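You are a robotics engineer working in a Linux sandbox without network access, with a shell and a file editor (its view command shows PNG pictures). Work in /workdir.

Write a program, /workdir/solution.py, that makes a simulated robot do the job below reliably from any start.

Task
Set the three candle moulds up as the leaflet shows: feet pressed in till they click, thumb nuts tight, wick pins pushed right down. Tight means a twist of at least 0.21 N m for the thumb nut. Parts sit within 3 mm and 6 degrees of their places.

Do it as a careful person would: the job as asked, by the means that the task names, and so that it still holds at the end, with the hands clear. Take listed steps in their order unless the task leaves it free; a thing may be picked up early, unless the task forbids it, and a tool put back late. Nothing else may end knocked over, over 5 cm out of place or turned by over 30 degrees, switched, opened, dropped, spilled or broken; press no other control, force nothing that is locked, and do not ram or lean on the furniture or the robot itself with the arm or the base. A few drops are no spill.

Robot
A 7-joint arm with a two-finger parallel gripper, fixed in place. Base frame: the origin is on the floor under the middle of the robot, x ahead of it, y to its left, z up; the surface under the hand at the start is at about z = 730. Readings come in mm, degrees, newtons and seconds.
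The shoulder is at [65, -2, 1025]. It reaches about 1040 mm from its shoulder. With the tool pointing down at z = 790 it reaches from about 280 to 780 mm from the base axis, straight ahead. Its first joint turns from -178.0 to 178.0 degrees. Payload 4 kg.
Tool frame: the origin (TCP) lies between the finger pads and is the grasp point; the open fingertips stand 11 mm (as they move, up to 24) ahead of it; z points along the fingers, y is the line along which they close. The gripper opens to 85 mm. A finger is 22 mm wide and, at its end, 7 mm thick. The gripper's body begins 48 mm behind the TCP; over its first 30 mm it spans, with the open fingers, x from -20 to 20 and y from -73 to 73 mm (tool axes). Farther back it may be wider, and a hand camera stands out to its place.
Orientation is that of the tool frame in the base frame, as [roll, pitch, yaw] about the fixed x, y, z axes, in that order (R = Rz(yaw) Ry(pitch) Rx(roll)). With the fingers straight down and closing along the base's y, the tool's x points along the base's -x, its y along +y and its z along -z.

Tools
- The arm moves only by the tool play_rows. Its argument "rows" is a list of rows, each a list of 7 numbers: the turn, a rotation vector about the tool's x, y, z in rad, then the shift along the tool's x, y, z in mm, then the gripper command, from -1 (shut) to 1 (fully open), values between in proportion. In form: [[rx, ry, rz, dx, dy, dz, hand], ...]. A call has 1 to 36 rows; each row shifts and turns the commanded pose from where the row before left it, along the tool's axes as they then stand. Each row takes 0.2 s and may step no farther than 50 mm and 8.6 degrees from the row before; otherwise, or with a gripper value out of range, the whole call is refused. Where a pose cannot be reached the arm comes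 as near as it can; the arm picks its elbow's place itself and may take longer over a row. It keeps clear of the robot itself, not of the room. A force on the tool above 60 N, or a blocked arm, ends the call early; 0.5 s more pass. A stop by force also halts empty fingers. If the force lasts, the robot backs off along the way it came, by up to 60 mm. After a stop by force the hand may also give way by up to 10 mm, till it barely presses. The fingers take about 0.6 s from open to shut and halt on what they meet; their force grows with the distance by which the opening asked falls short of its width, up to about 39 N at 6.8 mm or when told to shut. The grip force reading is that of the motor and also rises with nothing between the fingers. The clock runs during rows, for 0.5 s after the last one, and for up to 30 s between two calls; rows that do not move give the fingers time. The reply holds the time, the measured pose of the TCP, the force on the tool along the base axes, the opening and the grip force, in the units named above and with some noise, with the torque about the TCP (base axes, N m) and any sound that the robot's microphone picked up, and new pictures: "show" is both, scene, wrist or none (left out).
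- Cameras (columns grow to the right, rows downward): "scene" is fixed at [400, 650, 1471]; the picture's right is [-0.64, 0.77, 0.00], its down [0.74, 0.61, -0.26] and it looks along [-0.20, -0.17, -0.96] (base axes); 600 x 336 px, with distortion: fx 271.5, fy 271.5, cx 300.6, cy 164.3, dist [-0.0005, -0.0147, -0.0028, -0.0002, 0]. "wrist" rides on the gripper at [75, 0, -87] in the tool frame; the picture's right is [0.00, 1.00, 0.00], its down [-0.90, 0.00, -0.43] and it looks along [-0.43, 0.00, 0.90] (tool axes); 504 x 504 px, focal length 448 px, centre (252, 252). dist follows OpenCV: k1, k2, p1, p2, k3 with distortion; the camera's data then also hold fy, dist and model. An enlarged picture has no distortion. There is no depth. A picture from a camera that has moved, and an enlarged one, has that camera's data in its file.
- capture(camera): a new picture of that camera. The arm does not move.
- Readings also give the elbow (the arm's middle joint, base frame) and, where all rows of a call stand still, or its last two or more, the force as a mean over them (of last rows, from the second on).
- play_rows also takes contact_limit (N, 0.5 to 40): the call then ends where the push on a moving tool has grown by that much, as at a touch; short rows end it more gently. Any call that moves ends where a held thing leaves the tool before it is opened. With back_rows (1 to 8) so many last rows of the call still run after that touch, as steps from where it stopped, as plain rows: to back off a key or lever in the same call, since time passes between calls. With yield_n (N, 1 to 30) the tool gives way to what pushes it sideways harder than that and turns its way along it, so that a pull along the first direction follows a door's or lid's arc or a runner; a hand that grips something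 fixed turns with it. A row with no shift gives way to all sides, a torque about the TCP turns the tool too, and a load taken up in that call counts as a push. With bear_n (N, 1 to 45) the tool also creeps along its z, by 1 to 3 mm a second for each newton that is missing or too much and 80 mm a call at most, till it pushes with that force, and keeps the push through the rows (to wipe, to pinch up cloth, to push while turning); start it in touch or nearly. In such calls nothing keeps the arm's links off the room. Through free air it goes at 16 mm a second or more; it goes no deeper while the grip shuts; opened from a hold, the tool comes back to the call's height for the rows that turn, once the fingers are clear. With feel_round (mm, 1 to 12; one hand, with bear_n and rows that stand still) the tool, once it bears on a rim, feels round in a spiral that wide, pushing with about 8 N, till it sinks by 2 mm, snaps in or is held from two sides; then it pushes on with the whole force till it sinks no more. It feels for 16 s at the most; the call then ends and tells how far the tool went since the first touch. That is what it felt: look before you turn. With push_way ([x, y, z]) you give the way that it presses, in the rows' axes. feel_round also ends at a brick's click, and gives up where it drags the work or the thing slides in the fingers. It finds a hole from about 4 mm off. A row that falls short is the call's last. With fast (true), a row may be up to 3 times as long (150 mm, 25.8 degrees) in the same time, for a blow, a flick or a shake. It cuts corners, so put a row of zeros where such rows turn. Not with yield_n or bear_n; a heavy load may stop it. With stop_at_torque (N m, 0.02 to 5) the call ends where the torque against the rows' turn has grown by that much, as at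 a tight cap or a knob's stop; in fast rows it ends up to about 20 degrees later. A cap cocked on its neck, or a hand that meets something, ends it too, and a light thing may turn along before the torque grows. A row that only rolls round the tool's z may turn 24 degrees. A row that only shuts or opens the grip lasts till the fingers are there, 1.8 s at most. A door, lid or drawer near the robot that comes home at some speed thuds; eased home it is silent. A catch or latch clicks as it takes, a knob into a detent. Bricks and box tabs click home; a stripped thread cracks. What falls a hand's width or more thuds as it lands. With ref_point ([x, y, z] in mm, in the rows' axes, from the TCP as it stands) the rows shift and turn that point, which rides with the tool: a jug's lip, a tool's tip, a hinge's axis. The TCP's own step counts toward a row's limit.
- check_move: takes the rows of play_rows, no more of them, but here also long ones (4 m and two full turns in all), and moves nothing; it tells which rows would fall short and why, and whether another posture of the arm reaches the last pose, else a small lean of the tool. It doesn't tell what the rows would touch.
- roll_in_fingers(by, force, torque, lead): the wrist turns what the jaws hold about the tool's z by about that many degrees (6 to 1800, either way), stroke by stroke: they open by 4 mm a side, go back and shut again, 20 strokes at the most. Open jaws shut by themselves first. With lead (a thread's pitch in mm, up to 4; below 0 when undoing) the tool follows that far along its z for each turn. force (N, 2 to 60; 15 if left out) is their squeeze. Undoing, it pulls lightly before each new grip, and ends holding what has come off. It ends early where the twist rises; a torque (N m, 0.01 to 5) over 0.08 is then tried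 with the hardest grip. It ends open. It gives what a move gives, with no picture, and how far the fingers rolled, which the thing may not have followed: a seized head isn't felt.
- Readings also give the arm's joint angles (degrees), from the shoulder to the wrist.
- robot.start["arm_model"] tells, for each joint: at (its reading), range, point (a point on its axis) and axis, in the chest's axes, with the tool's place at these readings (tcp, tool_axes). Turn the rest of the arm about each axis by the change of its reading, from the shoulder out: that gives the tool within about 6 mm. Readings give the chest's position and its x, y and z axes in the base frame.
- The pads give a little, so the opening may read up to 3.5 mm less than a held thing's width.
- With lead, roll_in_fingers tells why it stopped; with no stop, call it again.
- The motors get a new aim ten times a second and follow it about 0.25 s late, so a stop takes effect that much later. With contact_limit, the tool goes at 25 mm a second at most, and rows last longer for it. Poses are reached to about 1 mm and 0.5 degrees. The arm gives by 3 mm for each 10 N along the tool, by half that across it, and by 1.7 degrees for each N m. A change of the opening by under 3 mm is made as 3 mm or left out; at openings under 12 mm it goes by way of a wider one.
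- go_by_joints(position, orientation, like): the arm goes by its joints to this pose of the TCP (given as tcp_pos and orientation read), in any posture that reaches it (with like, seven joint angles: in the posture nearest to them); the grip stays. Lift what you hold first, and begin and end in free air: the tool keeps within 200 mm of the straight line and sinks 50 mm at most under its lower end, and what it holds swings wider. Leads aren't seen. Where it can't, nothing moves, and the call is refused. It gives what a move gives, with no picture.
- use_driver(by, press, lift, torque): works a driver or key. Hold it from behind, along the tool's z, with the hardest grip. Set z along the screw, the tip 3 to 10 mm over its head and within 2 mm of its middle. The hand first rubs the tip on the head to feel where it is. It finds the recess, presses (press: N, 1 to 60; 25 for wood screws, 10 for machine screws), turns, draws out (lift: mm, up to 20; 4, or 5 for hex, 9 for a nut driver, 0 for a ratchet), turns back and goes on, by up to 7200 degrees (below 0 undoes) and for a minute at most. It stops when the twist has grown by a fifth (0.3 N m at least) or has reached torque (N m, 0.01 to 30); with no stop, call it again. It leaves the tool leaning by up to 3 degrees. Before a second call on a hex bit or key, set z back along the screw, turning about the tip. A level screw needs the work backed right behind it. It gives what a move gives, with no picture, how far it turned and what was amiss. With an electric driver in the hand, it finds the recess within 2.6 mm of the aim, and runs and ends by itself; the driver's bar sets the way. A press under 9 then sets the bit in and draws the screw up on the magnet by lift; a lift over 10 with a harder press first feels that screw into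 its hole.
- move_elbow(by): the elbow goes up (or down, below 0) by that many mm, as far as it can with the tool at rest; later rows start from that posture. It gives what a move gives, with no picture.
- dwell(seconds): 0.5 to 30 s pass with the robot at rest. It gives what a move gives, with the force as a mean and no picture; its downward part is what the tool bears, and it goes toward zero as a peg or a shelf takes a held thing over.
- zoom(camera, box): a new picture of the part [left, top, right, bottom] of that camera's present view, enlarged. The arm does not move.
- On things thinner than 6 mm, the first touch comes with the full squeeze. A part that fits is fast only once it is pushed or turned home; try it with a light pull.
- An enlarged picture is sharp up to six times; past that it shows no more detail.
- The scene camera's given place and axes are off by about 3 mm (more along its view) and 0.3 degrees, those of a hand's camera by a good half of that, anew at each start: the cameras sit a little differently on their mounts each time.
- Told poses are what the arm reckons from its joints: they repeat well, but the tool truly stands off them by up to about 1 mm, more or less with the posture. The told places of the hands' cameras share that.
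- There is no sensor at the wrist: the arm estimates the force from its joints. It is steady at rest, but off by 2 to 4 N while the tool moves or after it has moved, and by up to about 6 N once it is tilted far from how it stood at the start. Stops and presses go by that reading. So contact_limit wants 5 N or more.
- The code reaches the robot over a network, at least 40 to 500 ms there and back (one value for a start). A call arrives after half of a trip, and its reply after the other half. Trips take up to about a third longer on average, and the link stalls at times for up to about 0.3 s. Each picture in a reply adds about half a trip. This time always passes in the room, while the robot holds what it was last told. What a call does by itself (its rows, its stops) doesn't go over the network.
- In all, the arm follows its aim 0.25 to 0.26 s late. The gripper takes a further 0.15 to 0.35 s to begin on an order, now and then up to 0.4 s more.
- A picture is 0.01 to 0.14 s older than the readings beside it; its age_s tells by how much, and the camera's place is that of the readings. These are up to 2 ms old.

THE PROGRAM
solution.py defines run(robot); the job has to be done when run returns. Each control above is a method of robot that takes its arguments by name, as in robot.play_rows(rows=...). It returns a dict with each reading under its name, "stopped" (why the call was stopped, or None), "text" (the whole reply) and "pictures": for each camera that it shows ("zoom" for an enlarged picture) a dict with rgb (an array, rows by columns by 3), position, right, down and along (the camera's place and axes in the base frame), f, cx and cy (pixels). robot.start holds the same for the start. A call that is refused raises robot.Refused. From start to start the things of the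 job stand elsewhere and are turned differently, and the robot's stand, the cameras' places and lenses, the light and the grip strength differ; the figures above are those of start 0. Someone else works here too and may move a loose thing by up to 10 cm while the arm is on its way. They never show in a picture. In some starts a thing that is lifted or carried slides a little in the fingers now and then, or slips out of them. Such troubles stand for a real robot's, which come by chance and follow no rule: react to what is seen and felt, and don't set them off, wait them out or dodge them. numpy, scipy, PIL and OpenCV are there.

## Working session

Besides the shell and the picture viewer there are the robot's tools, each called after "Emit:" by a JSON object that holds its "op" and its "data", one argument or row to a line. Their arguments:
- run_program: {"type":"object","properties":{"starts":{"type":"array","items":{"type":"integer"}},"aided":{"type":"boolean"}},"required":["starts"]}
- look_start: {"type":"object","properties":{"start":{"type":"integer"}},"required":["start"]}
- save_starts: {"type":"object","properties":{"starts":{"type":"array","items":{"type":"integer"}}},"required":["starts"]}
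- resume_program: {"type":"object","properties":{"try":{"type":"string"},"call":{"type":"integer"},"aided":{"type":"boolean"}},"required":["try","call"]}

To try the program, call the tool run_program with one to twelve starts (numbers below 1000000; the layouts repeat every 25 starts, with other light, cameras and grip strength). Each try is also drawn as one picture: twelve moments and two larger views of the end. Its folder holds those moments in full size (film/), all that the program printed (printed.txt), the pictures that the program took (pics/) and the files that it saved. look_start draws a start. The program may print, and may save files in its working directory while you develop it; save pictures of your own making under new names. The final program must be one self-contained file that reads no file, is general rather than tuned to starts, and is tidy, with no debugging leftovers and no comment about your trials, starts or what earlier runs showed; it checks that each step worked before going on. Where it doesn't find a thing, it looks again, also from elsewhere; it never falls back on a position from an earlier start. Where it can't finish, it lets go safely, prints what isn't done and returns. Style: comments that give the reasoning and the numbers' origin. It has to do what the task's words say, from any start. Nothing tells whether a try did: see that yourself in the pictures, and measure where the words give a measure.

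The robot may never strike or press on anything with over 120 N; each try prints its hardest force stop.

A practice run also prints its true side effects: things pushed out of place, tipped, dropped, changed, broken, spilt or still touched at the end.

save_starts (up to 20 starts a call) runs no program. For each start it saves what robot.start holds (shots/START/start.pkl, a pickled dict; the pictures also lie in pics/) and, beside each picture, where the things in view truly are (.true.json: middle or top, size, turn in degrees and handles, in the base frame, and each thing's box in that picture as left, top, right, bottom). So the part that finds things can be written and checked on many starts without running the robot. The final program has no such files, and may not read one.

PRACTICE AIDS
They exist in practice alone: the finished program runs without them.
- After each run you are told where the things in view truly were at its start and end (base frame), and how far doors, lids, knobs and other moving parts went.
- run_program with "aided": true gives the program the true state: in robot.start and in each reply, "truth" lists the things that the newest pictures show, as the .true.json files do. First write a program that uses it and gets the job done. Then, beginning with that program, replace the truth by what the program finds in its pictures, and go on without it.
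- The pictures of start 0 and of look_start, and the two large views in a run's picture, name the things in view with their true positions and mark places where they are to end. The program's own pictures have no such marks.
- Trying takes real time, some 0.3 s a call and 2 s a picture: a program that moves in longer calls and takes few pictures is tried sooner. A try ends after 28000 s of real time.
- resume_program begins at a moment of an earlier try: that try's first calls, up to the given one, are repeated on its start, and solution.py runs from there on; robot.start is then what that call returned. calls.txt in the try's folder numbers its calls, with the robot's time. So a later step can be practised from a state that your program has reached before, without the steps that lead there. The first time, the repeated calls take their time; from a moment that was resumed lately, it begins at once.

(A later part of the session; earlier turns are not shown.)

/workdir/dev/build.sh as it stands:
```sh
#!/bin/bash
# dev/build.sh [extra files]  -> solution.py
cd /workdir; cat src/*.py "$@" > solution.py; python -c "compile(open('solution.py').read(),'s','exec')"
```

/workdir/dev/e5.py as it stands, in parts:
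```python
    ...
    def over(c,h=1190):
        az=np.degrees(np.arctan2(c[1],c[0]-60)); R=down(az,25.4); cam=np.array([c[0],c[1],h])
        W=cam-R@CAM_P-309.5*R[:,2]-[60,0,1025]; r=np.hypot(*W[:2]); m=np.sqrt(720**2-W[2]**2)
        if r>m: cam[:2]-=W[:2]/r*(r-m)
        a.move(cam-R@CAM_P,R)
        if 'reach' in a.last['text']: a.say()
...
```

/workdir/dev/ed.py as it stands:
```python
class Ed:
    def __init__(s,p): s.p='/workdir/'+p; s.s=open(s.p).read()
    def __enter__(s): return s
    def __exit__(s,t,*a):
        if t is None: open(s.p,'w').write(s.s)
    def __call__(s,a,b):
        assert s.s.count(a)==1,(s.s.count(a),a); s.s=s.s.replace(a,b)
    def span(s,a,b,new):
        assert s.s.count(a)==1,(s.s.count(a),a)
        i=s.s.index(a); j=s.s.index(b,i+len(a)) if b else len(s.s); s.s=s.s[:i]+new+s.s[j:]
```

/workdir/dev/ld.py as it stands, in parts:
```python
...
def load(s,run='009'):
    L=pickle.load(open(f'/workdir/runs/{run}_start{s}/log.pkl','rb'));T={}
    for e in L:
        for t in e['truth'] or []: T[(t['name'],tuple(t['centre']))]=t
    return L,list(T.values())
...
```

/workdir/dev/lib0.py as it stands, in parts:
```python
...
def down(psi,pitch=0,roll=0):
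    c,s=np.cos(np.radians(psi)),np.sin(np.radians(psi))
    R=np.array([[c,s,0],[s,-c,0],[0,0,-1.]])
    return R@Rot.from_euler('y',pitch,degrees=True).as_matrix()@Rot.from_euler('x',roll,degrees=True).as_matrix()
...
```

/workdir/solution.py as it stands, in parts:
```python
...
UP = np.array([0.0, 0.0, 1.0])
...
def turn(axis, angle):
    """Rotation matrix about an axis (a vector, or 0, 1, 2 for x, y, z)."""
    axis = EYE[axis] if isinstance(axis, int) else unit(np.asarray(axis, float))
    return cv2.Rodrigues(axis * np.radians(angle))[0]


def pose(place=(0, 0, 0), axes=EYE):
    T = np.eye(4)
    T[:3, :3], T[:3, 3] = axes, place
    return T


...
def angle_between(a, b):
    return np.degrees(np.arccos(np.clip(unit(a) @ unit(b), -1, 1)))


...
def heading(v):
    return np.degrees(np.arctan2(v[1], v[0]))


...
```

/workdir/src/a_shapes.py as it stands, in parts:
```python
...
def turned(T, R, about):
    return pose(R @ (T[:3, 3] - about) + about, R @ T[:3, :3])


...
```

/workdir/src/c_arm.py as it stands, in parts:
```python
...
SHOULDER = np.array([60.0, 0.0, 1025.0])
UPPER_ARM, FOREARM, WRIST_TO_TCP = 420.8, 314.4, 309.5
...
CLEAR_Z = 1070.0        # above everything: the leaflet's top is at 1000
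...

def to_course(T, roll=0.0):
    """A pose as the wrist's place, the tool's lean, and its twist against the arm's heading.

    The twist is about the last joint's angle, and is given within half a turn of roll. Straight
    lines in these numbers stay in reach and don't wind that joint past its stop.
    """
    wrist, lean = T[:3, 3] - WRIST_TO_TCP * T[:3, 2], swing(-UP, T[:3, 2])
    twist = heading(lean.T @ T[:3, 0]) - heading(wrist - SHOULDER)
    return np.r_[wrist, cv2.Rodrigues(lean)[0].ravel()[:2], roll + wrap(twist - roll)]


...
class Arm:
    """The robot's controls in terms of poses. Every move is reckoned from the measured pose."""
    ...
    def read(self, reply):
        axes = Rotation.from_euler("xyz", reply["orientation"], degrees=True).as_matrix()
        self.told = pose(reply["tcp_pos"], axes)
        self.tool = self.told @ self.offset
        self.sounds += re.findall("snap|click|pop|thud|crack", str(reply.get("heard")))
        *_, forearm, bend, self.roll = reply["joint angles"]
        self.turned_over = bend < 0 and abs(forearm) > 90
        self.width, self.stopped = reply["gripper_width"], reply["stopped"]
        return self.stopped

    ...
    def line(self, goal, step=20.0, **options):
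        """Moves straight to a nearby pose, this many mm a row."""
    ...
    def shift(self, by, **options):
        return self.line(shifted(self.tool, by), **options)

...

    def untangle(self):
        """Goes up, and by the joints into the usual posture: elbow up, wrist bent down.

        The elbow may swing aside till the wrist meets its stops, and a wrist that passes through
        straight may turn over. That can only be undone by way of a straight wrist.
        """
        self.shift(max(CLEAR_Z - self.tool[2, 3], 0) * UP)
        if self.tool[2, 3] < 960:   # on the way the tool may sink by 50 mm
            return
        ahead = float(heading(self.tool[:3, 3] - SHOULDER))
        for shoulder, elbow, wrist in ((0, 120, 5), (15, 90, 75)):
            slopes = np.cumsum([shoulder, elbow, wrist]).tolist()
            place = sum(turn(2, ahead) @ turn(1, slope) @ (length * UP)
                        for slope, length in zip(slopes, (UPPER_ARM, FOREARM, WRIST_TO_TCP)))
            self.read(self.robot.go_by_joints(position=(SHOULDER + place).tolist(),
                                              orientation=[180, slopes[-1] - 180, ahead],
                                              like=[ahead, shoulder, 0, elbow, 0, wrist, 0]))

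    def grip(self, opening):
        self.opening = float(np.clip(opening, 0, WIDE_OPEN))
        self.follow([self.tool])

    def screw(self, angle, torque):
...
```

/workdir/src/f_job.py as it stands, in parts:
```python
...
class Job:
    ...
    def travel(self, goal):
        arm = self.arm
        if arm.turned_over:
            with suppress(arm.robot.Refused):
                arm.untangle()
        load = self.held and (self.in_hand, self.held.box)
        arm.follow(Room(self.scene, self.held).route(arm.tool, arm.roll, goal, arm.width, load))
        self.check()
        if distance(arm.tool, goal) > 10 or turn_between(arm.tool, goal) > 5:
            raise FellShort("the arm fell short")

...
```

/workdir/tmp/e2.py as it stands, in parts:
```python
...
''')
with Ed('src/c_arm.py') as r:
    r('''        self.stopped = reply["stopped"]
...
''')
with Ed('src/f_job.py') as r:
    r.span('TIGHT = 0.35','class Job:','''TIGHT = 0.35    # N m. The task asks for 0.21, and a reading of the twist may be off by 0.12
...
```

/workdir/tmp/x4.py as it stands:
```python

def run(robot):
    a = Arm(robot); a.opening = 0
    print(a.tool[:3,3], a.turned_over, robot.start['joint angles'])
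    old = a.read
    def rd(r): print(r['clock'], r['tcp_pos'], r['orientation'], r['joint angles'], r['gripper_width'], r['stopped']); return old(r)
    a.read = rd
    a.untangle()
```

Emit:
{"op": "resume_program", "data": {
  "try": "035_start152",
  "call": 154
}}

```text
start 152: the program crashed; ended at 300 s after 2 calls; force stops 0; side effects: mould tube is still touched; picture: runs/038_start152/film.png
truly, at the start (base frame, mm): square mould tube middle [340.0, 17.0, 751.0], turned -162.0 degrees; wick pin middle [554.0, 430.0, 799.0], turned -90.0 degrees; round mould tube middle [419.0, 169.0, 779.0], turned 166.0 degrees; wick pin middle [554.0, 371.0, 799.0], turned -90.0 degrees; six-sided mould tube middle [257.0, 309.0, 779.0], turned -74.0 degrees; wick pin middle [554.0, 309.0, 799.0], turned -90.0 degrees; wick bridge middle [348.0, 370.0, 746.0], turned -90.0 degrees; square mould foot middle [442.0, 557.0, 753.0], turned -54.0 degrees; round mould foot middle [443.0, 652.0, 753.0], turned -156.0 degrees; six-sided mould foot middle [360.0, 643.0, 753.0], turned -107.0 degrees; thumb nut middle [242.0, 466.0, 742.0], turned -110.0 degrees; thumb nut middle [259.0, 216.0, 747.0], turned -90.0 degrees; mould base plate middle [450.0, 370.0, 809.0], turned -90.0 degrees; candle mould board middle [420.0, 370.0, 754.0], turned -90.0 degrees
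truly, at the end (base frame, mm): square mould tube middle [300.0, 590.0, 1038.0], turned 135.0 degrees; wick pin middle [554.0, 430.0, 799.0], turned -90.0 degrees; round mould tube middle [419.0, 169.0, 779.0], turned 166.0 degrees; wick pin middle [554.0, 371.0, 799.0], turned -90.0 degrees; six-sided mould tube middle [257.0, 309.0, 779.0], turned -74.0 degrees; wick pin middle [554.0, 309.0, 799.0], turned -90.0 degrees; wick bridge middle [348.0, 370.0, 746.0], turned -90.0 degrees; square mould foot middle [450.0, 445.0, 765.0], turned -90.0 degrees; round mould foot middle [450.0, 370.0, 765.0], turned -114.0 degrees; six-sided mould foot middle [450.0, 295.0, 765.0], turned 30.0 degrees; thumb nut middle [241.0, 466.0, 742.0], turned -110.0 degrees; thumb nut middle [259.0, 216.0, 747.0], turned -90.0 degrees; mould base plate middle [450.0, 370.0, 809.0], turned -90.0 degrees; candle mould board middle [420.0, 370.0, 754.0], turned -90.0 degrees
[299.3 588.6 861.1] True [50.2, 61.6, -49.1, 55.1, -137.5, -78.1, 135.4]
299.0 [299.3, 588.0, 1070.1] [-179.7, 0.0, 44.7] [61.8, 56.9, -50.8, 16.7, -135.9, -111.6, 149.0] 43.2 None
Traceback (most recent call last):
  File "solution.py", line 1861, in run
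    a.untangle()
    ~~~~~~~~~~^^
  File "solution.py", line 651, in untangle
    self.read(self.robot.go_by_joints(position=(SHOULDER + place).tolist(),
              ~~~~~~~~~~~~~~~~~~~~~~~^^^^^^^^^^^^^^^^^^^^^^^^^^^^^^^^^^^^^^
Refused: it found no way there; nothing moved
```

```bash
cd /workdir && cat > tmp/e.py <<'E'
import sys; sys.path.insert(0,'dev')
from ed import Ed
with Ed('src/c_arm.py') as r:
    r.span('''    def untangle(self):''','''    def grip(self, opening):''','''    def untangle(self):
        """Goes up, and by the joints into the usual posture: elbow up, wrist bent down.

        The elbow may swing aside till the wrist meets its stops, and a wrist that passes through
        straight may turn over. That can only be undone by way of a straight wrist, and in hops
        of about 40 degrees, as the robot won't stray far from a straight line.
        """
        self.shift(max(CLEAR_Z - self.tool[2, 3], 0) * UP)
        ahead, (*_, forearm, _, roll) = heading(self.tool[:3, 3] - SHOULDER), self.joints
        stages = np.array([self.joints, [ahead, 0, 0, 105, forearm, 0, roll],
                           [ahead, 0, 0, 105, 0, 10, 0], [ahead, 15, 0, 90, 0, 75, 0]])
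        hops = [joints for a, b in itertools.pairwise(stages)
                for joints in np.linspace(a, b, int(abs(b - a).max() / 45) + 2)[1:]]
        if min(tool_pose(joints)[2, 3] for joints in hops) < 960:
            return
        for joints in hops:
            T = tool_pose(joints)
            angles = Rotation.from_matrix(T[:3, :3]).as_euler("xyz", degrees=True)
            self.read(self.robot.go_by_joints(position=T[:3, 3].tolist(),
                                              orientation=angles.tolist(), like=joints.tolist()))

''')
    r('''        *_, forearm, bend, self.roll = reply["joint angles"]
''','''        self.joints = *_, forearm, bend, self.roll = reply["joint angles"]
''')
    r('''def to_course(T, roll=0.0):''','''def tool_pose(joints):
    """The tool's pose at these joint angles, to about 6 mm. At zero the arm points straight up."""
    T = pose(SHOULDER, turn(2, joints[0]))
    for bend, roll, length in zip(joints[1::2], joints[2::2], (UPPER_ARM, FOREARM, WRIST_TO_TCP)):
        T = T @ pose(axes=turn(1, bend) @ turn(2, -roll)) @ pose(length * UP)
    return T @ pose(axes=turn(2, 180))


def to_course(T, roll=0.0):''')
E
python tmp/e.py; dev/build.sh; cat > tmp/t1.py <<'E'
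import sys; sys.path.insert(0,'.')
from solution import *
np.set_printoptions(precision=1,suppress=True,linewidth=200)
for q,p in (([61.8, 56.9, -50.8, 16.7, -135.9, -111.6, 149.0],[299.3, 588.0, 1070.1]),([29.6, 73.7, -112.9, 54.7, -90.8, -117.6, 175.3],[427.8, 461.9, 991.3]),([-19.2, 51.6, -91.6, 67.1, -126.1, -104.8, 126.2],[541.0, 129.0, 1068.8]),([11.2, 27.6, -70.7, 68.7, -153.8, -100.4, 156.6],[324.1, 326.0, 1150.1])):
    T=tool_pose(q); print(T[:3,3],p,Rotation.from_matrix(T[:3,:3]).as_euler('xyz',degrees=True))
    ahead=heading(T[:3,3]-SHOULDER); forearm,roll=q[4],q[6]
    stages = np.array([q, [ahead, 0, 0, 105, forearm, 0, roll],[ahead, 0, 0, 105, 0, 10, 0], [ahead, 15, 0, 90, 0, 75, 0]])
    for a,b in itertools.pairwise(stages):
        print('   ',[ (tool_pose(j)[:3,3].round().astype(int).tolist(), round(angle_between(tool_pose(j)[:3,2],-UP))) for j in np.linspace(a,b,int(abs(b-a).max()/45)+2)[1:]])
E
python tmp/t1.py
```

```text
[ 297.8  594.8 1061.9] [299.3, 588.0, 1070.1] [-179.7   -0.    44.8]
    [([309, 668, 1159], 35), ([303, 655, 1240], 58), ([284, 560, 1284], 75)]
    [([272, 565, 1287], 76), ([259, 565, 1275], 73), ([259, 558, 1253], 69), ([277, 542, 1234], 65)]
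    [([255, 487, 1100], 32), ([213, 383, 1041], 0)]
[422.  478.6 980.4] [427.8, 461.9, 991.3] [180.   -0.2  83.1]
    [([419, 613, 1085], 44), ([416, 617, 1189], 66), ([424, 481, 1284], 75)]
    [([413, 487, 1280], 74), ([405, 487, 1266], 72), ([404, 480, 1249], 68), ([412, 466, 1234], 65)]
    [([377, 419, 1100], 32), ([309, 329, 1041], 0)]
[ 552.1  137.9 1059.2] [541.0, 129.0, 1068.8] [-179.5    0.1   -0.3]
    [([624, 203, 1057], 27), ([667, 206, 1140], 51), ([640, 163, 1284], 75)]
    [([635, 180, 1283], 75), ([625, 183, 1259], 70), ([623, 158, 1234], 65)]
    [([565, 142, 1100], 32), ([457, 111, 1041], 0)]
[ 332.5  335.9 1144.8] [324.1, 326.0, 1150.1] [-179.9    0.1   51.2]
    [([377, 429, 1121], 23), ([422, 477, 1173], 48), ([440, 468, 1284], 75)]
    [([431, 477, 1290], 76), ([418, 482, 1279], 74), ([413, 475, 1254], 69), ([428, 454, 1234], 65)]
    [([391, 408, 1100], 32), ([320, 320, 1041], 0)]
```

```bash
cd /workdir && cat > tmp/e.py <<'E'
import sys; sys.path.insert(0,'dev')
from ed import Ed
with Ed('src/c_arm.py') as r:
    r.span('''def tool_pose(joints):''','''def to_course(T, roll=0.0):''','')
    r('''    def untangle(self):''','''    def pose_at(self, joints):
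        """The tool's pose at these joint angles."""
        start = self.robot.start
        model = start["arm_model"]
        T = pose(model["tcp"], np.transpose(model["tool_axes"]))
        for i in reversed(range(7)):
            T = turned(T, turn(model["axis"][i], joints[i] - model["at"][i]), model["point"][i])
        return pose(start["chest position"], np.transpose(start["chest axes"])) @ T

    def untangle(self):''')
    r('''min(tool_pose(joints)[2, 3]''','''min(self.pose_at(joints)[2, 3]''')
    r('''T = tool_pose(joints)''','''T = self.pose_at(joints)''')
E
python tmp/e.py; dev/build.sh tmp/x4.py; sed -n '/^def turned(/,/^def /p' src/a_shapes.py; python - <<'E'
import sys,pickle,glob; sys.path.insert(0,'.')
from solution import *
class R: start=pickle.load(open(sorted(glob.glob('shots/*/start.pkl'))[0],'rb'))
a=Arm(R)
for q,p in (([61.8, 56.9, -50.8, 16.7, -135.9, -111.6, 149.0],[299.3, 588.0, 1070.1]),([29.6, 73.7, -112.9, 54.7, -90.8, -117.6, 175.3],[427.8, 461.9, 991.3])):
    T=a.pose_at(q); print(T[:3,3],p,Rotation.from_matrix(T[:3,:3]).as_euler('xyz',degrees=True))
E
```

```text
def turned(T, R, about):
    return pose(R @ (T[:3, 3] - about) + about, R @ T[:3, :3])


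def angle_between(a, b):
[ 298.97759847  588.23318149 1069.74120961] [299.3, 588.0, 1070.1] [-1.79719074e+02 -2.80399353e-02  4.47637051e+01]
[427.78735406 462.5404795  991.28011472] [427.8, 461.9, 991.3] [179.95974718  -0.24472588  83.10600945]
```

Emit:
{"op": "resume_program", "data": {
  "try": "035_start152",
  "call": 157
}}

```text
start 152: the program crashed; ended at 304 s after 2 calls; force stops 0; side effects: mould tube is still touched; picture: runs/039_start152/film.png
truly, at the start (base frame, mm): square mould tube middle [340.0, 17.0, 751.0], turned -162.0 degrees; wick pin middle [554.0, 430.0, 799.0], turned -90.0 degrees; round mould tube middle [419.0, 169.0, 779.0], turned 166.0 degrees; wick pin middle [554.0, 371.0, 799.0], turned -90.0 degrees; six-sided mould tube middle [257.0, 309.0, 779.0], turned -74.0 degrees; wick pin middle [554.0, 309.0, 799.0], turned -90.0 degrees; wick bridge middle [348.0, 370.0, 746.0], turned -90.0 degrees; square mould foot middle [442.0, 557.0, 753.0], turned -54.0 degrees; round mould foot middle [443.0, 652.0, 753.0], turned -156.0 degrees; six-sided mould foot middle [360.0, 643.0, 753.0], turned -107.0 degrees; thumb nut middle [242.0, 466.0, 742.0], turned -110.0 degrees; thumb nut middle [259.0, 216.0, 747.0], turned -90.0 degrees; mould base plate middle [450.0, 370.0, 809.0], turned -90.0 degrees; candle mould board middle [420.0, 370.0, 754.0], turned -90.0 degrees
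truly, at the end (base frame, mm): square mould tube middle [428.0, 464.0, 959.0], turned 173.0 degrees; wick pin middle [554.0, 430.0, 799.0], turned -90.0 degrees; round mould tube middle [419.0, 169.0, 779.0], turned 166.0 degrees; wick pin middle [554.0, 371.0, 799.0], turned -90.0 degrees; six-sided mould tube middle [257.0, 309.0, 779.0], turned -74.0 degrees; wick pin middle [554.0, 309.0, 799.0], turned -90.0 degrees; wick bridge middle [348.0, 370.0, 746.0], turned -90.0 degrees; square mould foot middle [450.0, 445.0, 765.0], turned -90.0 degrees; thumb nut middle [241.0, 466.0, 742.0], turned -110.0 degrees; mould base plate middle [450.0, 370.0, 809.0], turned -90.0 degrees; candle mould board middle [420.0, 370.0, 754.0], turned -90.0 degrees
[428.7 462.9 982.4] False [29.6, 75.1, -114.0, 55.7, -89.4, -117.8, 175.5]
303.4 [427.8, 461.9, 991.3] [180.0, -0.2, 83.2] [29.6, 73.7, -112.9, 54.7, -90.8, -117.6, 175.3] 43.2 None
Traceback (most recent call last):
  File "solution.py", line 1873, in run
    a.untangle()
    ~~~~~~~~~~^^
  File "solution.py", line 664, in untangle
    self.read(self.robot.go_by_joints(position=T[:3, 3].tolist(),
              ~~~~~~~~~~~~~~~~~~~~~~~^^^^^^^^^^^^^^^^^^^^^^^^^^^^
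Refused: it found no way there; nothing moved
```

Emit:
{"op": "resume_program", "data": {
  "try": "035_start152",
  "call": 154
}}

```text
start 152: the program ran to its end; ended at 325 s after 10 calls; force stops 0; side effects: mould tube is still touched; picture: runs/040_start152/film.png
truly, at the start (base frame, mm): square mould tube middle [340.0, 17.0, 751.0], turned -162.0 degrees; wick pin middle [554.0, 430.0, 799.0], turned -90.0 degrees; round mould tube middle [419.0, 169.0, 779.0], turned 166.0 degrees; wick pin middle [554.0, 371.0, 799.0], turned -90.0 degrees; six-sided mould tube middle [257.0, 309.0, 779.0], turned -74.0 degrees; wick pin middle [554.0, 309.0, 799.0], turned -90.0 degrees; wick bridge middle [348.0, 370.0, 746.0], turned -90.0 degrees; square mould foot middle [442.0, 557.0, 753.0], turned -54.0 degrees; round mould foot middle [443.0, 652.0, 753.0], turned -156.0 degrees; six-sided mould foot middle [360.0, 643.0, 753.0], turned -107.0 degrees; thumb nut middle [242.0, 466.0, 742.0], turned -110.0 degrees; thumb nut middle [259.0, 216.0, 747.0], turned -90.0 degrees; mould base plate middle [450.0, 370.0, 809.0], turned -90.0 degrees; candle mould board middle [420.0, 370.0, 754.0], turned -90.0 degrees
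truly, at the end (base frame, mm): square mould tube middle [215.0, 383.0, 1008.0], turned 158.0 degrees; wick pin middle [554.0, 430.0, 799.0], turned -90.0 degrees; round mould tube middle [419.0, 169.0, 779.0], turned 166.0 degrees; wick pin middle [554.0, 371.0, 799.0], turned -90.0 degrees; six-sided mould tube middle [257.0, 309.0, 779.0], turned -74.0 degrees; wick pin middle [554.0, 309.0, 799.0], turned -90.0 degrees; wick bridge middle [348.0, 370.0, 746.0], turned -90.0 degrees; square mould foot middle [450.0, 445.0, 765.0], turned -90.0 degrees; round mould foot middle [450.0, 370.0, 765.0], turned -114.0 degrees; six-sided mould foot middle [450.0, 295.0, 765.0], turned 30.0 degrees; thumb nut middle [241.0, 466.0, 742.0], turned -110.0 degrees; thumb nut middle [259.0, 216.0, 747.0], turned -90.0 degrees; candle mould board middle [420.0, 370.0, 754.0], turned -90.0 degrees; mould base plate middle [450.0, 370.0, 809.0], turned -90.0 degrees
[299.3 588.6 861.1] True [50.2, 61.6, -49.1, 55.1, -137.5, -78.1, 135.4]
299.0 [299.3, 588.0, 1070.1] [-179.7, 0.0, 44.7] [61.8, 56.9, -50.8, 16.7, -135.9, -111.6, 149.0] 43.2 None
301.9 [308.7, 661.5, 1164.1] [171.4, -33.7, 60.6] [62.8, 38.7, -37.3, 45.4, -133.4, -75.8, 148.4] 43.2 None
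305.0 [303.8, 651.3, 1242.0] [155.6, -55.0, 84.7] [66.7, 18.9, -15.9, 75.5, -136.2, -37.2, 149.0] 43.2 None
307.9 [285.8, 558.2, 1283.8] [140.4, -70.1, 109.0] [61.0, 0.1, -7.1, 104.7, -127.5, -0.5, 140.4] 43.2 None
310.4 [273.7, 564.2, 1286.5] [147.1, -73.0, 104.4] [60.2, 0.2, -8.0, 105.2, -120.5, 2.4, 130.5] 43.2 None
313.3 [261.7, 564.2, 1274.0] [162.7, -72.6, 90.8] [59.0, 0.2, -8.7, 105.1, -75.2, 5.0, 82.0] 43.2 None
316.2 [260.8, 557.2, 1252.8] [174.5, -68.9, 78.1] [60.1, 0.2, -7.9, 104.9, -34.1, 7.1, 37.6] 43.2 None
319.1 [279.0, 540.9, 1232.9] [-179.6, -64.9, 67.6] [60.8, 0.1, -6.9, 104.8, -1.4, 10.2, 1.4] 43.2 None
321.8 [257.0, 486.2, 1099.2] [-179.8, -32.5, 67.8] [65.7, 7.6, -2.2, 97.5, 0.2, 42.5, -0.1] 43.2 None
324.5 [214.3, 382.7, 1040.5] [180.0, -0.1, 67.9] [65.6, 15.0, -3.0, 90.0, 0.8, 74.9, -0.8] 43.2 None
```

```bash
cd /workdir && cat > tmp/x4.py <<'E'

def run(robot):
    a = Arm(robot); a.opening = 0
    old = a.read
    def rd(r): print(r['clock'], r['tcp_pos'], r['orientation'], r['joint angles'], r['gripper_width'], r['stopped']); return old(r)
    a.read = rd
    def hop(joints, like=True):
        T = a.pose_at(joints); angles = Rotation.from_matrix(T[:3, :3]).as_euler("xyz", degrees=True)
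        try:
            a.read(robot.go_by_joints(position=T[:3, 3].tolist(), orientation=angles.tolist(), **(dict(like=joints.tolist()) if like else {}))); return True
        except robot.Refused as e: print('refused', joints.round(), T[:3, 3].round(), like, e)
    q = np.array(a.joints); g = np.array([51, 0, 0, 105, q[4], 0, q[6]])
    for t in (0.33, 0.15, 0.05):
        if hop(q + (g - q) * t): return
    g[6] = 120
    for t in (0.33, 0.15, 0.05):
        if hop(q + (g - q) * t): return
    hop(q + (g - q) * 0.33, False)
E
dev/build.sh tmp/x4.py
```

```text
(no output)
```

Emit:
{"op": "resume_program", "data": {
  "try": "035_start152",
  "call": 157
}}

```text
start 152: the program ran to its end; ended at 305 s after 2 calls; force stops 0; side effects: mould tube is still touched; picture: runs/041_start152/film.png
truly, at the start (base frame, mm): square mould tube middle [340.0, 17.0, 751.0], turned -162.0 degrees; wick pin middle [554.0, 430.0, 799.0], turned -90.0 degrees; round mould tube middle [419.0, 169.0, 779.0], turned 166.0 degrees; wick pin middle [554.0, 371.0, 799.0], turned -90.0 degrees; six-sided mould tube middle [257.0, 309.0, 779.0], turned -74.0 degrees; wick pin middle [554.0, 309.0, 799.0], turned -90.0 degrees; wick bridge middle [348.0, 370.0, 746.0], turned -90.0 degrees; square mould foot middle [442.0, 557.0, 753.0], turned -54.0 degrees; round mould foot middle [443.0, 652.0, 753.0], turned -156.0 degrees; six-sided mould foot middle [360.0, 643.0, 753.0], turned -107.0 degrees; thumb nut middle [242.0, 466.0, 742.0], turned -110.0 degrees; thumb nut middle [259.0, 216.0, 747.0], turned -90.0 degrees; mould base plate middle [450.0, 370.0, 809.0], turned -90.0 degrees; candle mould board middle [420.0, 370.0, 754.0], turned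 -90.0 degrees
truly, at the end (base frame, mm): square mould tube middle [441.0, 544.0, 998.0], turned 179.0 degrees; wick pin middle [554.0, 430.0, 799.0], turned -90.0 degrees; round mould tube middle [419.0, 169.0, 779.0], turned 166.0 degrees; wick pin middle [554.0, 371.0, 799.0], turned -90.0 degrees; six-sided mould tube middle [257.0, 309.0, 779.0], turned -74.0 degrees; wick pin middle [554.0, 309.0, 799.0], turned -90.0 degrees; wick bridge middle [348.0, 370.0, 746.0], turned -90.0 degrees; square mould foot middle [450.0, 445.0, 765.0], turned -90.0 degrees; round mould foot middle [450.0, 370.0, 765.0], turned -114.0 degrees; six-sided mould foot middle [450.0, 295.0, 765.0], turned 30.0 degrees; thumb nut middle [259.0, 216.0, 747.0], turned -90.0 degrees; mould base plate middle [450.0, 370.0, 809.0], turned -90.0 degrees; candle mould board middle [420.0, 370.0, 754.0], turned -90.0 degrees; candle mould leaflet middle [768.0, 379.0, 863.0], turned -85.0 degrees; folded yellow t-shirt middle [630.0, 797.0, 740.0], turned -91.0 degrees
refused [ 37.  50. -76.  72. -89. -79. 176.] [ 423.  600. 1088.] True it found no way there; nothing moved
304.6 [428.7, 537.1, 1027.9] [159.7, -9.5, 92.5] [32.9, 64.8, -98.7, 63.5, -87.7, -101.3, 175.0] 43.2 None
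```

```bash
cd /workdir && cat > tmp/e.py <<'E'
import sys; sys.path.insert(0,'dev')
from ed import Ed
with Ed('src/c_arm.py') as r:
    r.span('''    def untangle(self):''','''    def grip(self, opening):''','''    def untangle(self):
        """Goes up, and by the joints into the usual posture: elbow up, wrist bent down.

        The elbow may swing aside till the wrist meets its stops, and a wrist that passes through
        straight may turn over. That can only be undone by way of a straight wrist, and in short
        hops, as the robot won't stray far from a straight line.
        """
        self.shift(max(CLEAR_Z - self.tool[2, 3], 0) * UP)
        ahead = heading(self.tool[:3, 3] - SHOULDER)
        forearm, roll = np.clip(self.joints[4::2], -150, 150)
        stages = np.array([self.joints, [ahead, 0, 0, 105, forearm, 0, roll],
                           [ahead, 0, 0, 105, 0, 10, 0], [ahead, 15, 0, 90, 0, 75, 0]])
        hops = [joints for a, b in itertools.pairwise(stages)
                for joints in np.linspace(a, b, int(abs(b - a).max() / 20) + 2)[1:]]
        if min(self.pose_at(joints)[2, 3] for joints in hops) < 960:    # it may sink by 50 mm more
            return
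        for joints in hops:
            T = self.pose_at(joints)
            angles = Rotation.from_matrix(T[:3, :3]).as_euler("xyz", degrees=True)
            with suppress(self.robot.Refused):
                self.read(self.robot.go_by_joints(position=T[:3, 3].tolist(),
                                                  orientation=angles.tolist(), like=joints.tolist()))

''')
with Ed('src/f_job.py') as r:
    r('''            with suppress(arm.robot.Refused):
                arm.untangle()
''','''            arm.untangle()
''')
E
python tmp/e.py; cat > tmp/x4.py <<'E'

def run(robot):
    a = Arm(robot); a.opening = 0
    old = a.read
    def rd(r): print(r['clock'], r['tcp_pos'], r['joint angles'], r['stopped']); return old(r)
    a.read = rd
    a.untangle()
E
dev/build.sh tmp/x4.py
```

```text
(no output)
```

Emit:
{"op": "resume_program", "data": {
  "try": "035_start152",
  "call": 157
}}

```text
start 152: the program ran to its end; ended at 339 s after 19 calls; force stops 0; side effects: mould tube is still touched; picture: runs/042_start152/film.png
truly, at the start (base frame, mm): square mould tube middle [340.0, 17.0, 751.0], turned -162.0 degrees; wick pin middle [554.0, 430.0, 799.0], turned -90.0 degrees; round mould tube middle [419.0, 169.0, 779.0], turned 166.0 degrees; wick pin middle [554.0, 371.0, 799.0], turned -90.0 degrees; six-sided mould tube middle [257.0, 309.0, 779.0], turned -74.0 degrees; wick pin middle [554.0, 309.0, 799.0], turned -90.0 degrees; wick bridge middle [348.0, 370.0, 746.0], turned -90.0 degrees; square mould foot middle [442.0, 557.0, 753.0], turned -54.0 degrees; round mould foot middle [443.0, 652.0, 753.0], turned -156.0 degrees; six-sided mould foot middle [360.0, 643.0, 753.0], turned -107.0 degrees; thumb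 nut middle [242.0, 466.0, 742.0], turned -110.0 degrees; thumb nut middle [259.0, 216.0, 747.0], turned -90.0 degrees; mould base plate middle [450.0, 370.0, 809.0], turned -90.0 degrees; candle mould board middle [420.0, 370.0, 754.0], turned -90.0 degrees
truly, at the end (base frame, mm): square mould tube middle [316.0, 324.0, 1008.0], turned 142.0 degrees; wick pin middle [554.0, 430.0, 799.0], turned -90.0 degrees; round mould tube middle [419.0, 169.0, 779.0], turned 166.0 degrees; wick pin middle [554.0, 371.0, 799.0], turned -90.0 degrees; six-sided mould tube middle [257.0, 309.0, 779.0], turned -74.0 degrees; wick pin middle [554.0, 309.0, 799.0], turned -90.0 degrees; wick bridge middle [348.0, 370.0, 746.0], turned -90.0 degrees; square mould foot middle [450.0, 445.0, 765.0], turned -90.0 degrees; round mould foot middle [450.0, 370.0, 765.0], turned -114.0 degrees; six-sided mould foot middle [450.0, 295.0, 765.0], turned 30.0 degrees; thumb nut middle [241.0, 466.0, 742.0], turned -110.0 degrees; mould base plate middle [450.0, 370.0, 809.0], turned -90.0 degrees; candle mould board middle [420.0, 370.0, 754.0], turned -90.0 degrees
303.4 [427.0, 462.4, 991.7] [29.7, 73.6, -112.7, 54.6, -91.0, -117.6, 175.3] None
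305.6 [427.7, 543.7, 1041.2] [33.4, 59.9, -90.9, 62.8, -93.5, -96.2, 171.2] None
307.6 [421.6, 598.9, 1094.9] [37.7, 47.9, -72.7, 70.9, -93.0, -77.2, 167.1] None
309.6 [417.5, 620.3, 1144.5] [41.1, 36.1, -54.9, 80.1, -91.8, -57.7, 162.4] None
311.5 [421.0, 604.9, 1192.4] [44.7, 24.3, -37.1, 88.4, -90.8, -39.2, 157.7] None
313.5 [430.7, 553.6, 1239.3] [48.2, 12.2, -18.5, 96.7, -90.9, -19.6, 154.0] None
315.5 [433.6, 471.5, 1284.7] [45.0, 0.1, -6.2, 104.9, -88.1, 0.6, 147.2] None
317.3 [427.7, 476.3, 1282.2] [45.1, 0.2, -6.6, 105.1, -91.6, 1.0, 143.2] None
319.4 [422.6, 479.4, 1278.4] [45.0, 0.2, -6.7, 105.3, -86.8, 2.1, 131.2] None
321.4 [418.7, 480.4, 1273.3] [45.2, 0.2, -6.2, 105.1, -65.0, 3.9, 102.0] None
323.4 [415.2, 480.0, 1265.8] [45.6, 0.2, -5.8, 105.0, -50.1, 5.1, 79.9] None
325.4 [413.8, 477.3, 1257.5] [46.0, 0.2, -5.4, 104.9, -35.1, 6.3, 57.2] None
327.3 [413.8, 472.7, 1248.8] [46.2, 0.2, -5.2, 104.7, -23.3, 7.9, 38.3] None
329.3 [416.8, 466.5, 1240.6] [46.5, 0.2, -5.1, 104.8, -10.5, 8.9, 18.1] None
331.5 [422.1, 458.3, 1233.4] [46.5, 0.1, -5.0, 105.0, -1.0, 9.8, 1.0] None
333.3 [409.4, 442.7, 1159.2] [46.7, 3.9, -5.3, 101.1, 1.3, 26.2, -1.0] None
335.1 [385.1, 412.0, 1099.6] [51.9, 7.4, 0.1, 97.6, 0.4, 42.4, -0.4] None
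337.0 [352.8, 370.7, 1059.2] [51.2, 11.2, -0.1, 93.7, -0.3, 58.8, 0.3] None
338.9 [315.0, 323.8, 1040.1] [51.2, 15.0, -0.4, 90.1, 0.0, 75.0, -0.2] None
```

```bash
cd /workdir && grep -H -E "TROUBLE" runs/02[679]*/log.txt runs/035*/log.txt | grep -v "fell short" | sed -E 's/runs\///; s/\/log.txt:/ /; s/\) [a-z_]+:[0-9]+ < /) /; s/:[0-9]+//g' | cut -c1-170; cat dev/sl.py; python dev/sl.py 035
```

```text
026_start1   73    157 !! TROUBLE Trouble('there is no room to set the round foot down') put_in < install < finish < attend_to
026_start14   39     89 !! TROUBLE Trouble('the square foot slipped out') travel < hover < put_in < install < finish < attend_to
026_start14   45     98 !! TROUBLE Trouble('there is no room to take the square foot') take < install < finish < attend_to
026_start14   50    109 !! TROUBLE Trouble('there is no room to take the square foot') take < install < finish < attend_to
026_start14   55    119 !! TROUBLE Trouble('there is no room to take the square foot') take < install < finish < attend_to
026_start14   60    129 !! TROUBLE Trouble('there is no room to take the square foot') take < install < finish < attend_to
026_start14   65    138 !! TROUBLE Trouble('there is no room to take the square foot') take < install < finish < attend_to
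026_start18  556   1302 !! TROUBLE Trouble("the wick pin doesn't go in") install < finish < attend_to
026_start2  520   1151 !! TROUBLE Trouble("the wick pin doesn't go in") install < finish < attend_to
027_start100  241    382 !! TROUBLE Trouble("the fingers didn't get the thumb nut") install < finish < attend_to
027_start104  327    625 !! TROUBLE PlateMoved('the base plate has moved') _plate < sight < put_in < install < finish < attend_to
027_start104  371    694 !! TROUBLE PlateMoved('the base plate has moved') _plate < sight < put_in < install < finish < attend_to
027_start104  392    739 !! TROUBLE PlateMoved('the base plate has moved') _plate < sight < put_in < install < finish < attend_to
027_start104  457    825 !! TROUBLE Trouble("the thumb nut doesn't go in") install < finish < attend_to
027_start104  702   1446 !! TROUBLE Trouble("the wick pin doesn't sit in its place") _inspect < install < finish < attend_to
027_start104  776   1531 !! TROUBLE Trouble("the wick pin doesn't go in") install < finish < attend_to
027_start104  829   1574 !! TROUBLE Trouble("the wick pin doesn't go in") finish < attend_to
027_start104  885   1622 !! TROUBLE Trouble("the wick pin doesn't go in") finish < attend_to
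027_start104  940   1668 !! TROUBLE Trouble("the wick pin doesn't go in") finish < attend_to
027_start104  997   1718 !! TROUBLE Trouble("the wick pin doesn't go in") finish < attend_to
027_start107   53    113 !! TROUBLE Trouble('the square foot slipped out') take < install < finish < attend_to
027_start107  339    633 !! TROUBLE Trouble('the thumb nut slipped out') travel < hover < put_in < install < finish < attend_to
027_start107  412    815 !! TROUBLE Trouble("a thumb nut doesn't get tight") tighten < attend_to
027_start107  444    952 !! TROUBLE Trouble("a thumb nut doesn't get tight") tighten < attend_to
027_start107  476   1075 !! TROUBLE Trouble("a thumb nut doesn't get tight") tighten < attend_to
027_start107  502   1174 !! TROUBLE Trouble("the thumb nut doesn't sit in its place") _inspect < over_nut < turned_to < tighten < attend_to
027_start107  508   1180 !! TROUBLE Trouble("the thumb nut doesn't sit in its place") _inspect < over_nut < turned_to < tighten < attend_to
027_start107  514   1186 !! TROUBLE Trouble("the thumb nut doesn't sit in its place") _inspect < over_nut < turned_to < tighten < attend_to
027_start111  268    425 !! TROUBLE Trouble("the bridge doesn't go in") install < finish < attend_to
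027_start111  268    425 !! TROUBLE Trouble('there is no room to set the bridge down') stand_up < recover < attend_to
027_start111  268    425 !! TROUBLE Trouble('there is no room to set the bridge down') stand_up < recover < attend_to
027_start111  268    425 !! TROUBLE Trouble('there is no room to set the bridge down') stand_up < recover < attend_to
027_start111  268    425 !! TROUBLE Trouble('there is no room to set the bridge down') stand_up < recover < attend_to
027_start111  268    425 !! TROUBLE Trouble('there is no room to set the bridge down') stand_up < recover < attend_to
027_start112   64    178 !! TROUBLE Trouble('there is no room to take the square foot') take < install < finish < attend_to
027_start112   69    188 !! TROUBLE Trouble('there is no room to take the square foot') take < install < finish < attend_to
027_start112   74    198 !! TROUBLE Trouble('there is no room to take the square foot') take < install < finish < attend_to
027_start112   79    208 !! TROUBLE Trouble('there is no room to take the square foot') take < install < finish < attend_to
027_start112   84    217 !! TROUBLE Trouble('there is no room to take the square foot') take < install < finish < attend_to
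027_start112   89    227 !! TROUBLE Trouble('there is no room to take the square foot') take < install < finish < attend_to
027_start113  220    381 !! TROUBLE Trouble('the six-sided tube slipped out') travel < hover < put_in < install < finish < attend_to
027_start115  133    274 !! TROUBLE PlateMoved('the base plate has moved') _plate < inspect < _inspect < seat < finish < attend_to
027_start115  176    361 !! TROUBLE PlateMoved('the base plate has moved') _plate < inspect < _inspect < seat < finish < attend_to
027_start115  219    446 !! TROUBLE PlateMoved('the base plate has moved') _plate < inspect < _inspect < seat < finish < attend_to
027_start115  262    532 !! TROUBLE PlateMoved('the base plate has moved') _plate < inspect < _inspect < seat < finish < attend_to
027_start115  316    641 !! TROUBLE PlateMoved('the base plate has moved') _plate < sight < put_in < install < finish < attend_to
027_start115  324    664 !! TROUBLE Trouble('the base plate is not to be seen') recover < attend_to
027_start115  341    697 !! TROUBLE PlateMoved('the base plate has moved') _plate < sight < put_in < install < finish < attend_to
027_start115  349    721 !! TROUBLE Trouble('the base plate is not to be seen') recover < attend_to
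027_start115  366    755 !! TROUBLE PlateMoved('the base plate has moved') _plate < sight < put_in < install < finish < attend_to
027_start115  374    776 !! TROUBLE Trouble('the base plate is not to be seen') recover < attend_to
029_start116  301    595 !! TROUBLE Trouble("the fingers didn't get the thumb nut") install < finish < attend_to
029_start117  220    404 !! TROUBLE Trouble('the six-sided tube slipped out') take < install < finish < attend_to
029_start121  215    359 !! TROUBLE Trouble('the six-sided tube slipped out') take < install < finish < attend_to
029_start123  200    306 !! TROUBLE Trouble('the six-sided tube slipped out') take < install < finish < attend_to
029_start124  318    733 !! TROUBLE Trouble('the thumb nut slipped out') take < install < finish < attend_to
029_start129  425   1036 !! TROUBLE Trouble("a thumb nut doesn't get tight") tighten < attend_to
029_start129  457   1095 !! TROUBLE Trouble("a thumb nut doesn't get tight") tighten < attend_to
029_start129  489   1159 !! TROUBLE Trouble("a thumb nut doesn't get tight") tighten < attend_to
029_start129  521   1223 !! TROUBLE Trouble("a thumb nut doesn't get tight") tighten < attend_to
029_start140  181    366 !! TROUBLE Trouble('the round tube slipped out') travel < hover < put_in < install < finish < attend_to
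029_start140  252    561 !! TROUBLE Trouble('the round tube is not to be seen') finish < attend_to
029_start140  317    753 !! TROUBLE Trouble('the round tube is not to be seen') finish < attend_to
029_start140  382    939 !! TROUBLE Trouble('the round tube is not to be seen') finish < attend_to
029_start140  489   1191 !! TROUBLE Trouble('the round tube is not to be seen') finish < attend_to
029_start140  604   1486 !! TROUBLE Trouble('the round tube is not to be seen') finish < attend_to
035_start129   89    184 !! TROUBLE Trouble('the round foot slipped out') take < install < finish < attend_to
035_start151   43    115 !! TROUBLE Trouble('the square foot slipped out') take < install < finish < attend_to
035_start156  124    226 !! TROUBLE Trouble('the six-sided foot slipped out') take < install < finish < attend_to
import sys,re,glob
for d in sorted(sum([glob.glob(f'runs/{a}_start*') for a in sys.argv[1:]],[])):
    out=[];name='';n=0
    for l in open(d+'/log.txt'):
        if '==' in l: name=re.search(r'== ([a-z -]+)',l)[1].strip()
        if 'grasp' in l: g=re.search(r'\((.*?)\)',l)[1].replace('.0','').replace(' ','')
        if ' took' in l: n+=1
        m=re.search(r'slid \[(.*?)\] ([\d.]+)',l)
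        if m:
            v=list(map(float,m[1].split()))
            if max(map(abs,v))>1.4 or float(m[2])>3: out.append(f'#{n} {name}({g}) {v} {m[2]}')
        if 'left the tool' in l: out.append(f'#{n} {name}({g}) DROP')
    print(d[5:],n,'; '.join(out))
035_start129 14 #2 round foot(0,30,0,6,0) DROP; #6 square tube(0,15,0,0,0) [-0.7, 0.3, 3.7] 2.4; #8 six-sided tube(0,0,0,0,0) [0.0, 0.3, 1.9] 1.3; #8 six-sided tube(0,0,0,0,0) [0.2, -0.0, 4.4] 1.3
035_start140 12 #7 bridge(0,0,0,0,0) [8.5, 0.0, 2.0] 3.8; #7 bridge(0,0,0,0,0) [1.0, 0.1, -1.5] 2.1; #7 bridge(0,0,0,0,0) [12.7, -0.1, 0.0] 2.2; #9 thumb nut(0,0,0,0,0) [-0.1, 0.1, 2.8] 1.1
035_start150 12 #9 thumb nut(0,0,0,0,0) [0.9, 0.2, -2.0] 0.9
035_start151 14 #0 square foot(0,-15,1,0,0) DROP; #0 square foot(0,-15,1,0,0) DROP; #5 square tube(0,0,0,0,0) [0.0, 0.1, 2.5] 0.7
035_start152 5 
035_start153 12 
035_start155 14 #7 round tube(0,-7.5,0,0,0) [-0.7, 0.2, 1.5] 0.2
035_start156 14 #1 square foot(0,-15,1,0,0) [1.5, 0.1, 8.4] 2.9; #3 six-sided foot(0,30,0,6,0) DROP; #6 square tube(0,0,1,0,0) [0.9, 0.1, 3.8] 0.3
035_start158 13 #3 six-sided foot(0,-15,1,0,0) [-0.2, -0.4, 5.4] 1.4; #9 thumb nut(0,0,0,0,0) [0.4, -0.4, -2.5] 0.7; #10 thumb nut(0,0,0,0,0) [0.6, -0.4, -2.3] 1.4
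035_start159 13 
035_start164 12 #9 thumb nut(0,-7.5,1,0,0) [0.6, 0.0, -0.6] 3.2
035_start170 14 
```

```bash
cd /workdir && sed -n '/== bridge/,/== thumb/p' runs/035_start140/log.txt | cut -c1-220; for s in 129 151 156; do grep -B6 -A12 "slipped out" runs/035_start$s/log.txt | cut -c1-200; echo; done
```

```text
 228    440 == bridge [447.9 295.7 739. ] y90.0 t0.0 real 394s
 228    440   grasp (0.0, 0.0, 0.0, 0.0, 0.0) direct lean 0
 231    446   gate bridge 0.65 moved [-0.1  0.1 -0. ] tilt 0.0 [v43]
 237    455   took 24.0
 239    458   held [ 0.72 99.  ] slid [8.5 0.  2. ] 3.8 ['[v44]']
 243    461   held [ 0.81 78.  ] slid [ 1.   0.1 -1.5] 2.1 ['[v45]']
 247    466   glide miss [-0.4   0.45  2.18] 0.39
 248    468      * play_rows {'contact_limit': 6} [550.7, 312.1, 906.5] F [0.9, -1.2, -1.7] w 24.0 ["stopped in row 5: the force on the tool changed by as much as was asked; the commanded pose now lies on the row's line,
 249    470      * play_rows {'contact_limit': 14} [550.2, 311.3, 906.5] F [1.5, -2.0, -1.2] w 24.0 ["stopped in row 7: the force on the tool changed by as much as was asked; the commanded pose now lies on the row's line
 251    471   held [ 0.81 88.  ] slid [12.7 -0.1  0. ] 2.2 ['[v46]']
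 255    475   held [ 0.83 83.  ] slid [ 0.8  0.  -1.4] 2.1 ['[v47]']
 259    480   glide miss [ 0.19 -0.28  2.81] 0.27
 260    485      * play_rows {'contact_limit': 6} [550.8, 297.9, 875.1] F [0.3, -0.6, -0.5] w 24.0 ["stopped in row 21: the force on the tool changed by as much as was asked; the commanded pose now lies on the row's line
 263    488   inspect 1.64 0.94 [-1.3  0.4  1.6] y179.8 t0.7 [v48]
 263    488 == thumb nut [354.9 268.1 739. ] y1.3 t0.0 real 423s
  79    167   pressed -0.37
  80    167   inspect 0.71 0.94 [-0.4 -0.   0.7] y-90.3 t0.4 [v7]
  80    167 == round foot [566.1 687.5 739. ] y-0.9 t0.0 real 169s
  80    167   grasp (0.0, 30.0, 0.0, 6.0, 0.0) staged lean 30
  83    174   gate round foot 0.88 moved [-0.4 -0.4 -0. ] tilt 0.0 [v8]
  89    184      * play_rows {} [563.3, 686.5, 799.3] F [-0.3, -0.9, -0.1] w 0.0 ['stopped in row 5: the held thing left the tool; the commanded pose is now the measured one']
  89    184 !! TROUBLE Trouble('the round foot slipped out') check:1298 < take:1515 < install:1653 < finish:1791 < attend_to:1776
  96    195   find round foot 2 [(0.85, [566, 687, 753], 0)] 1s ['[v9]', '[v10]']
  96    195   grasp (0.0, 30.0, 0.0, 6.0, 0.0) staged lean 30
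  99    202   gate round foot 0.88 moved [-0.2 -0.7 -0. ] tilt 0.0 [v11]
 105    212   took 52.5
 107    218   held [  0.97 224.  ] slid [-0.3  0.3 -0.4] 0.3 ['[v12]']
 110    224      * play_rows {'contact_limit': 5} [461.1, 199.4, 764.0] F [0.2, -0.3, 1.6] w 52.5 ["stopped in row 5: the force on the tool changed by as much as was asked; the commanded pose now lies
 112    227   grasp (0.0, 0.0, 0.0, 0.0, 0.0) direct lean 0
 115    234   gate round foot 0.86 moved [-0.2  0.9  0.6] tilt 0.0 [v13]
 121    243   took 53.5
 123    250   held [  0.88 291.  ] slid [-0.4  0.3  0.5] 0.4 ['[v14]']
 127    254   held [  0.93 291.  ] slid [ 0.  0. -0.] 0.1 ['[v15]']
 131    258   glide miss [0.64 0.01 1.46] 0.09

  33     74   find square tube 8 [(0.78, [589, 99, 779], 0)] 4s 
  33     74 stock mount [-0.74  1.4  -1.97] [499.2 369.2 739. ] y-90.1 t0.0 15011
  33     74 == square foot [500.4 623.3 739. ] y19.0 t0.0 real 131s
  33     74   grasp (0.0, -15.0, 1.0, 0.0, 0.0) direct lean 15
  37    105   gate square foot 0.86 moved [1.1 0.5 0. ] tilt 0.0 [v1]
  43    115      * play_rows {} [498.3, 622.9, 816.4] F [0.3, -0.3, 0.4] w 38.1 ['stopped in row 6: the held thing left the tool; the commanded pose is now the measured one']
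  43    115 !! TROUBLE Trouble('the square foot slipped out') check:1298 < take:1515 < install:1653 < finish:1791 < attend_to:1776
  44    116      * play_rows {} [498.3, 622.9, 816.3] F [0.2, -0.3, 0.3] w 0.0 ['stopped in row 1: the held thing left the tool; the commanded pose is now the measured one']
  50    129   find square foot 2 [(0.86, [498, 621, 753], 0)] 1s ['[v2]', '[v3]']
  50    129   grasp (0.0, 15.0, 0.0, 6.0, 0.0) staged lean 15
  53    136   gate square foot 0.86 moved [-0.1 -0.1  0. ] tilt 0.0 [v4]
  59    145   took 49.3
  61    151   held [  0.92 245.  ] slid [0.6 0.1 0.3] 0.2 ['[v5]']
  64    157      * play_rows {'contact_limit': 5} [351.4, 148.9, 765.2] F [1.0, 0.8, 1.9] w 49.3 ["stopped in row 5: the force on the tool changed by as much as was asked; the commanded pose now lies 
  66    160   grasp (0.0, 0.0, 0.0, 0.0, 0.0) direct lean 0
  69    164   gate square foot 0.84 moved [-0.2 -0.2 -0.1] tilt 0.0 [v6]
  75    174   took 48.7
  77    179   held [  0.67 240.  ] slid [-0.5  0.1 -0.5] 0.3 ['[v7]']
  81    183   held [  0.66 243.  ] slid [ 0.1  0.  -0.1] 0.1 ['[v8]']

 114    212   pressed -0.47
 115    212   inspect 0.12 0.9 [-0.2  0.1  0.1] y112.5 t0.3 [v12]
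 115    212 == six-sided foot [293.3 719.6 738. ] y16.1 t13.8 real 203s
 115    212   grasp (0.0, 30.0, 0.0, 6.0, 0.0) staged lean 17
 118    217   gate six-sided foot 0.9 moved [-0.2  1.2 -0.5] tilt 13.6 [v13]
 124    226      * play_rows {} [293.6, 724.9, 809.6] F [1.0, -1.7, -1.7] w 28.7 ['stopped in row 6: the held thing left the tool; the commanded pose is now the measured one']
 124    226 !! TROUBLE Trouble('the six-sided foot slipped out') check:1298 < take:1515 < install:1653 < finish:1791 < attend_to:1776
 131    236   find six-sided foot 2 [(0.81, [295, 728, 750], 12)] 0s ['[v14]', '[v15]']
 131    236   grasp (0.0, 30.0, 0.0, 6.0, 0.0) staged lean 18
 134    243   gate six-sided foot 0.9 moved [-0.3  0.2  0.3] tilt 12.0 [v16]
 140    252   took 52.8
 142    256   held [  0.96 209.  ] slid [-0.2  0.   0.6] 0.8 ['[v17]']
 145    261      * play_rows {'contact_limit': 5} [360.4, 661.0, 765.9] F [1.8, 0.0, 0.6] w 52.8 ["stopped in row 5: the force on the tool changed by as much as was asked; the commanded pose now lies 
 147    264   grasp (0.0, -15.0, 1.0, 0.0, 0.0) direct lean 15
 150    272   gate six-sided foot 0.88 moved [-0.1 -1.4 -0.7] tilt 0.0 [v18]
 156    280   took 53.2
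 158    286   held [  0.85 280.  ] slid [ 0.4  0.  -0.7] 0.1 ['[v19]']
 162    289   held [  0.84 281.  ] slid [ 0.1  0.  -0. ] 0.1 ['[v20]']
 166    293   glide miss [0.22 0.27 1.71] 0.36
```

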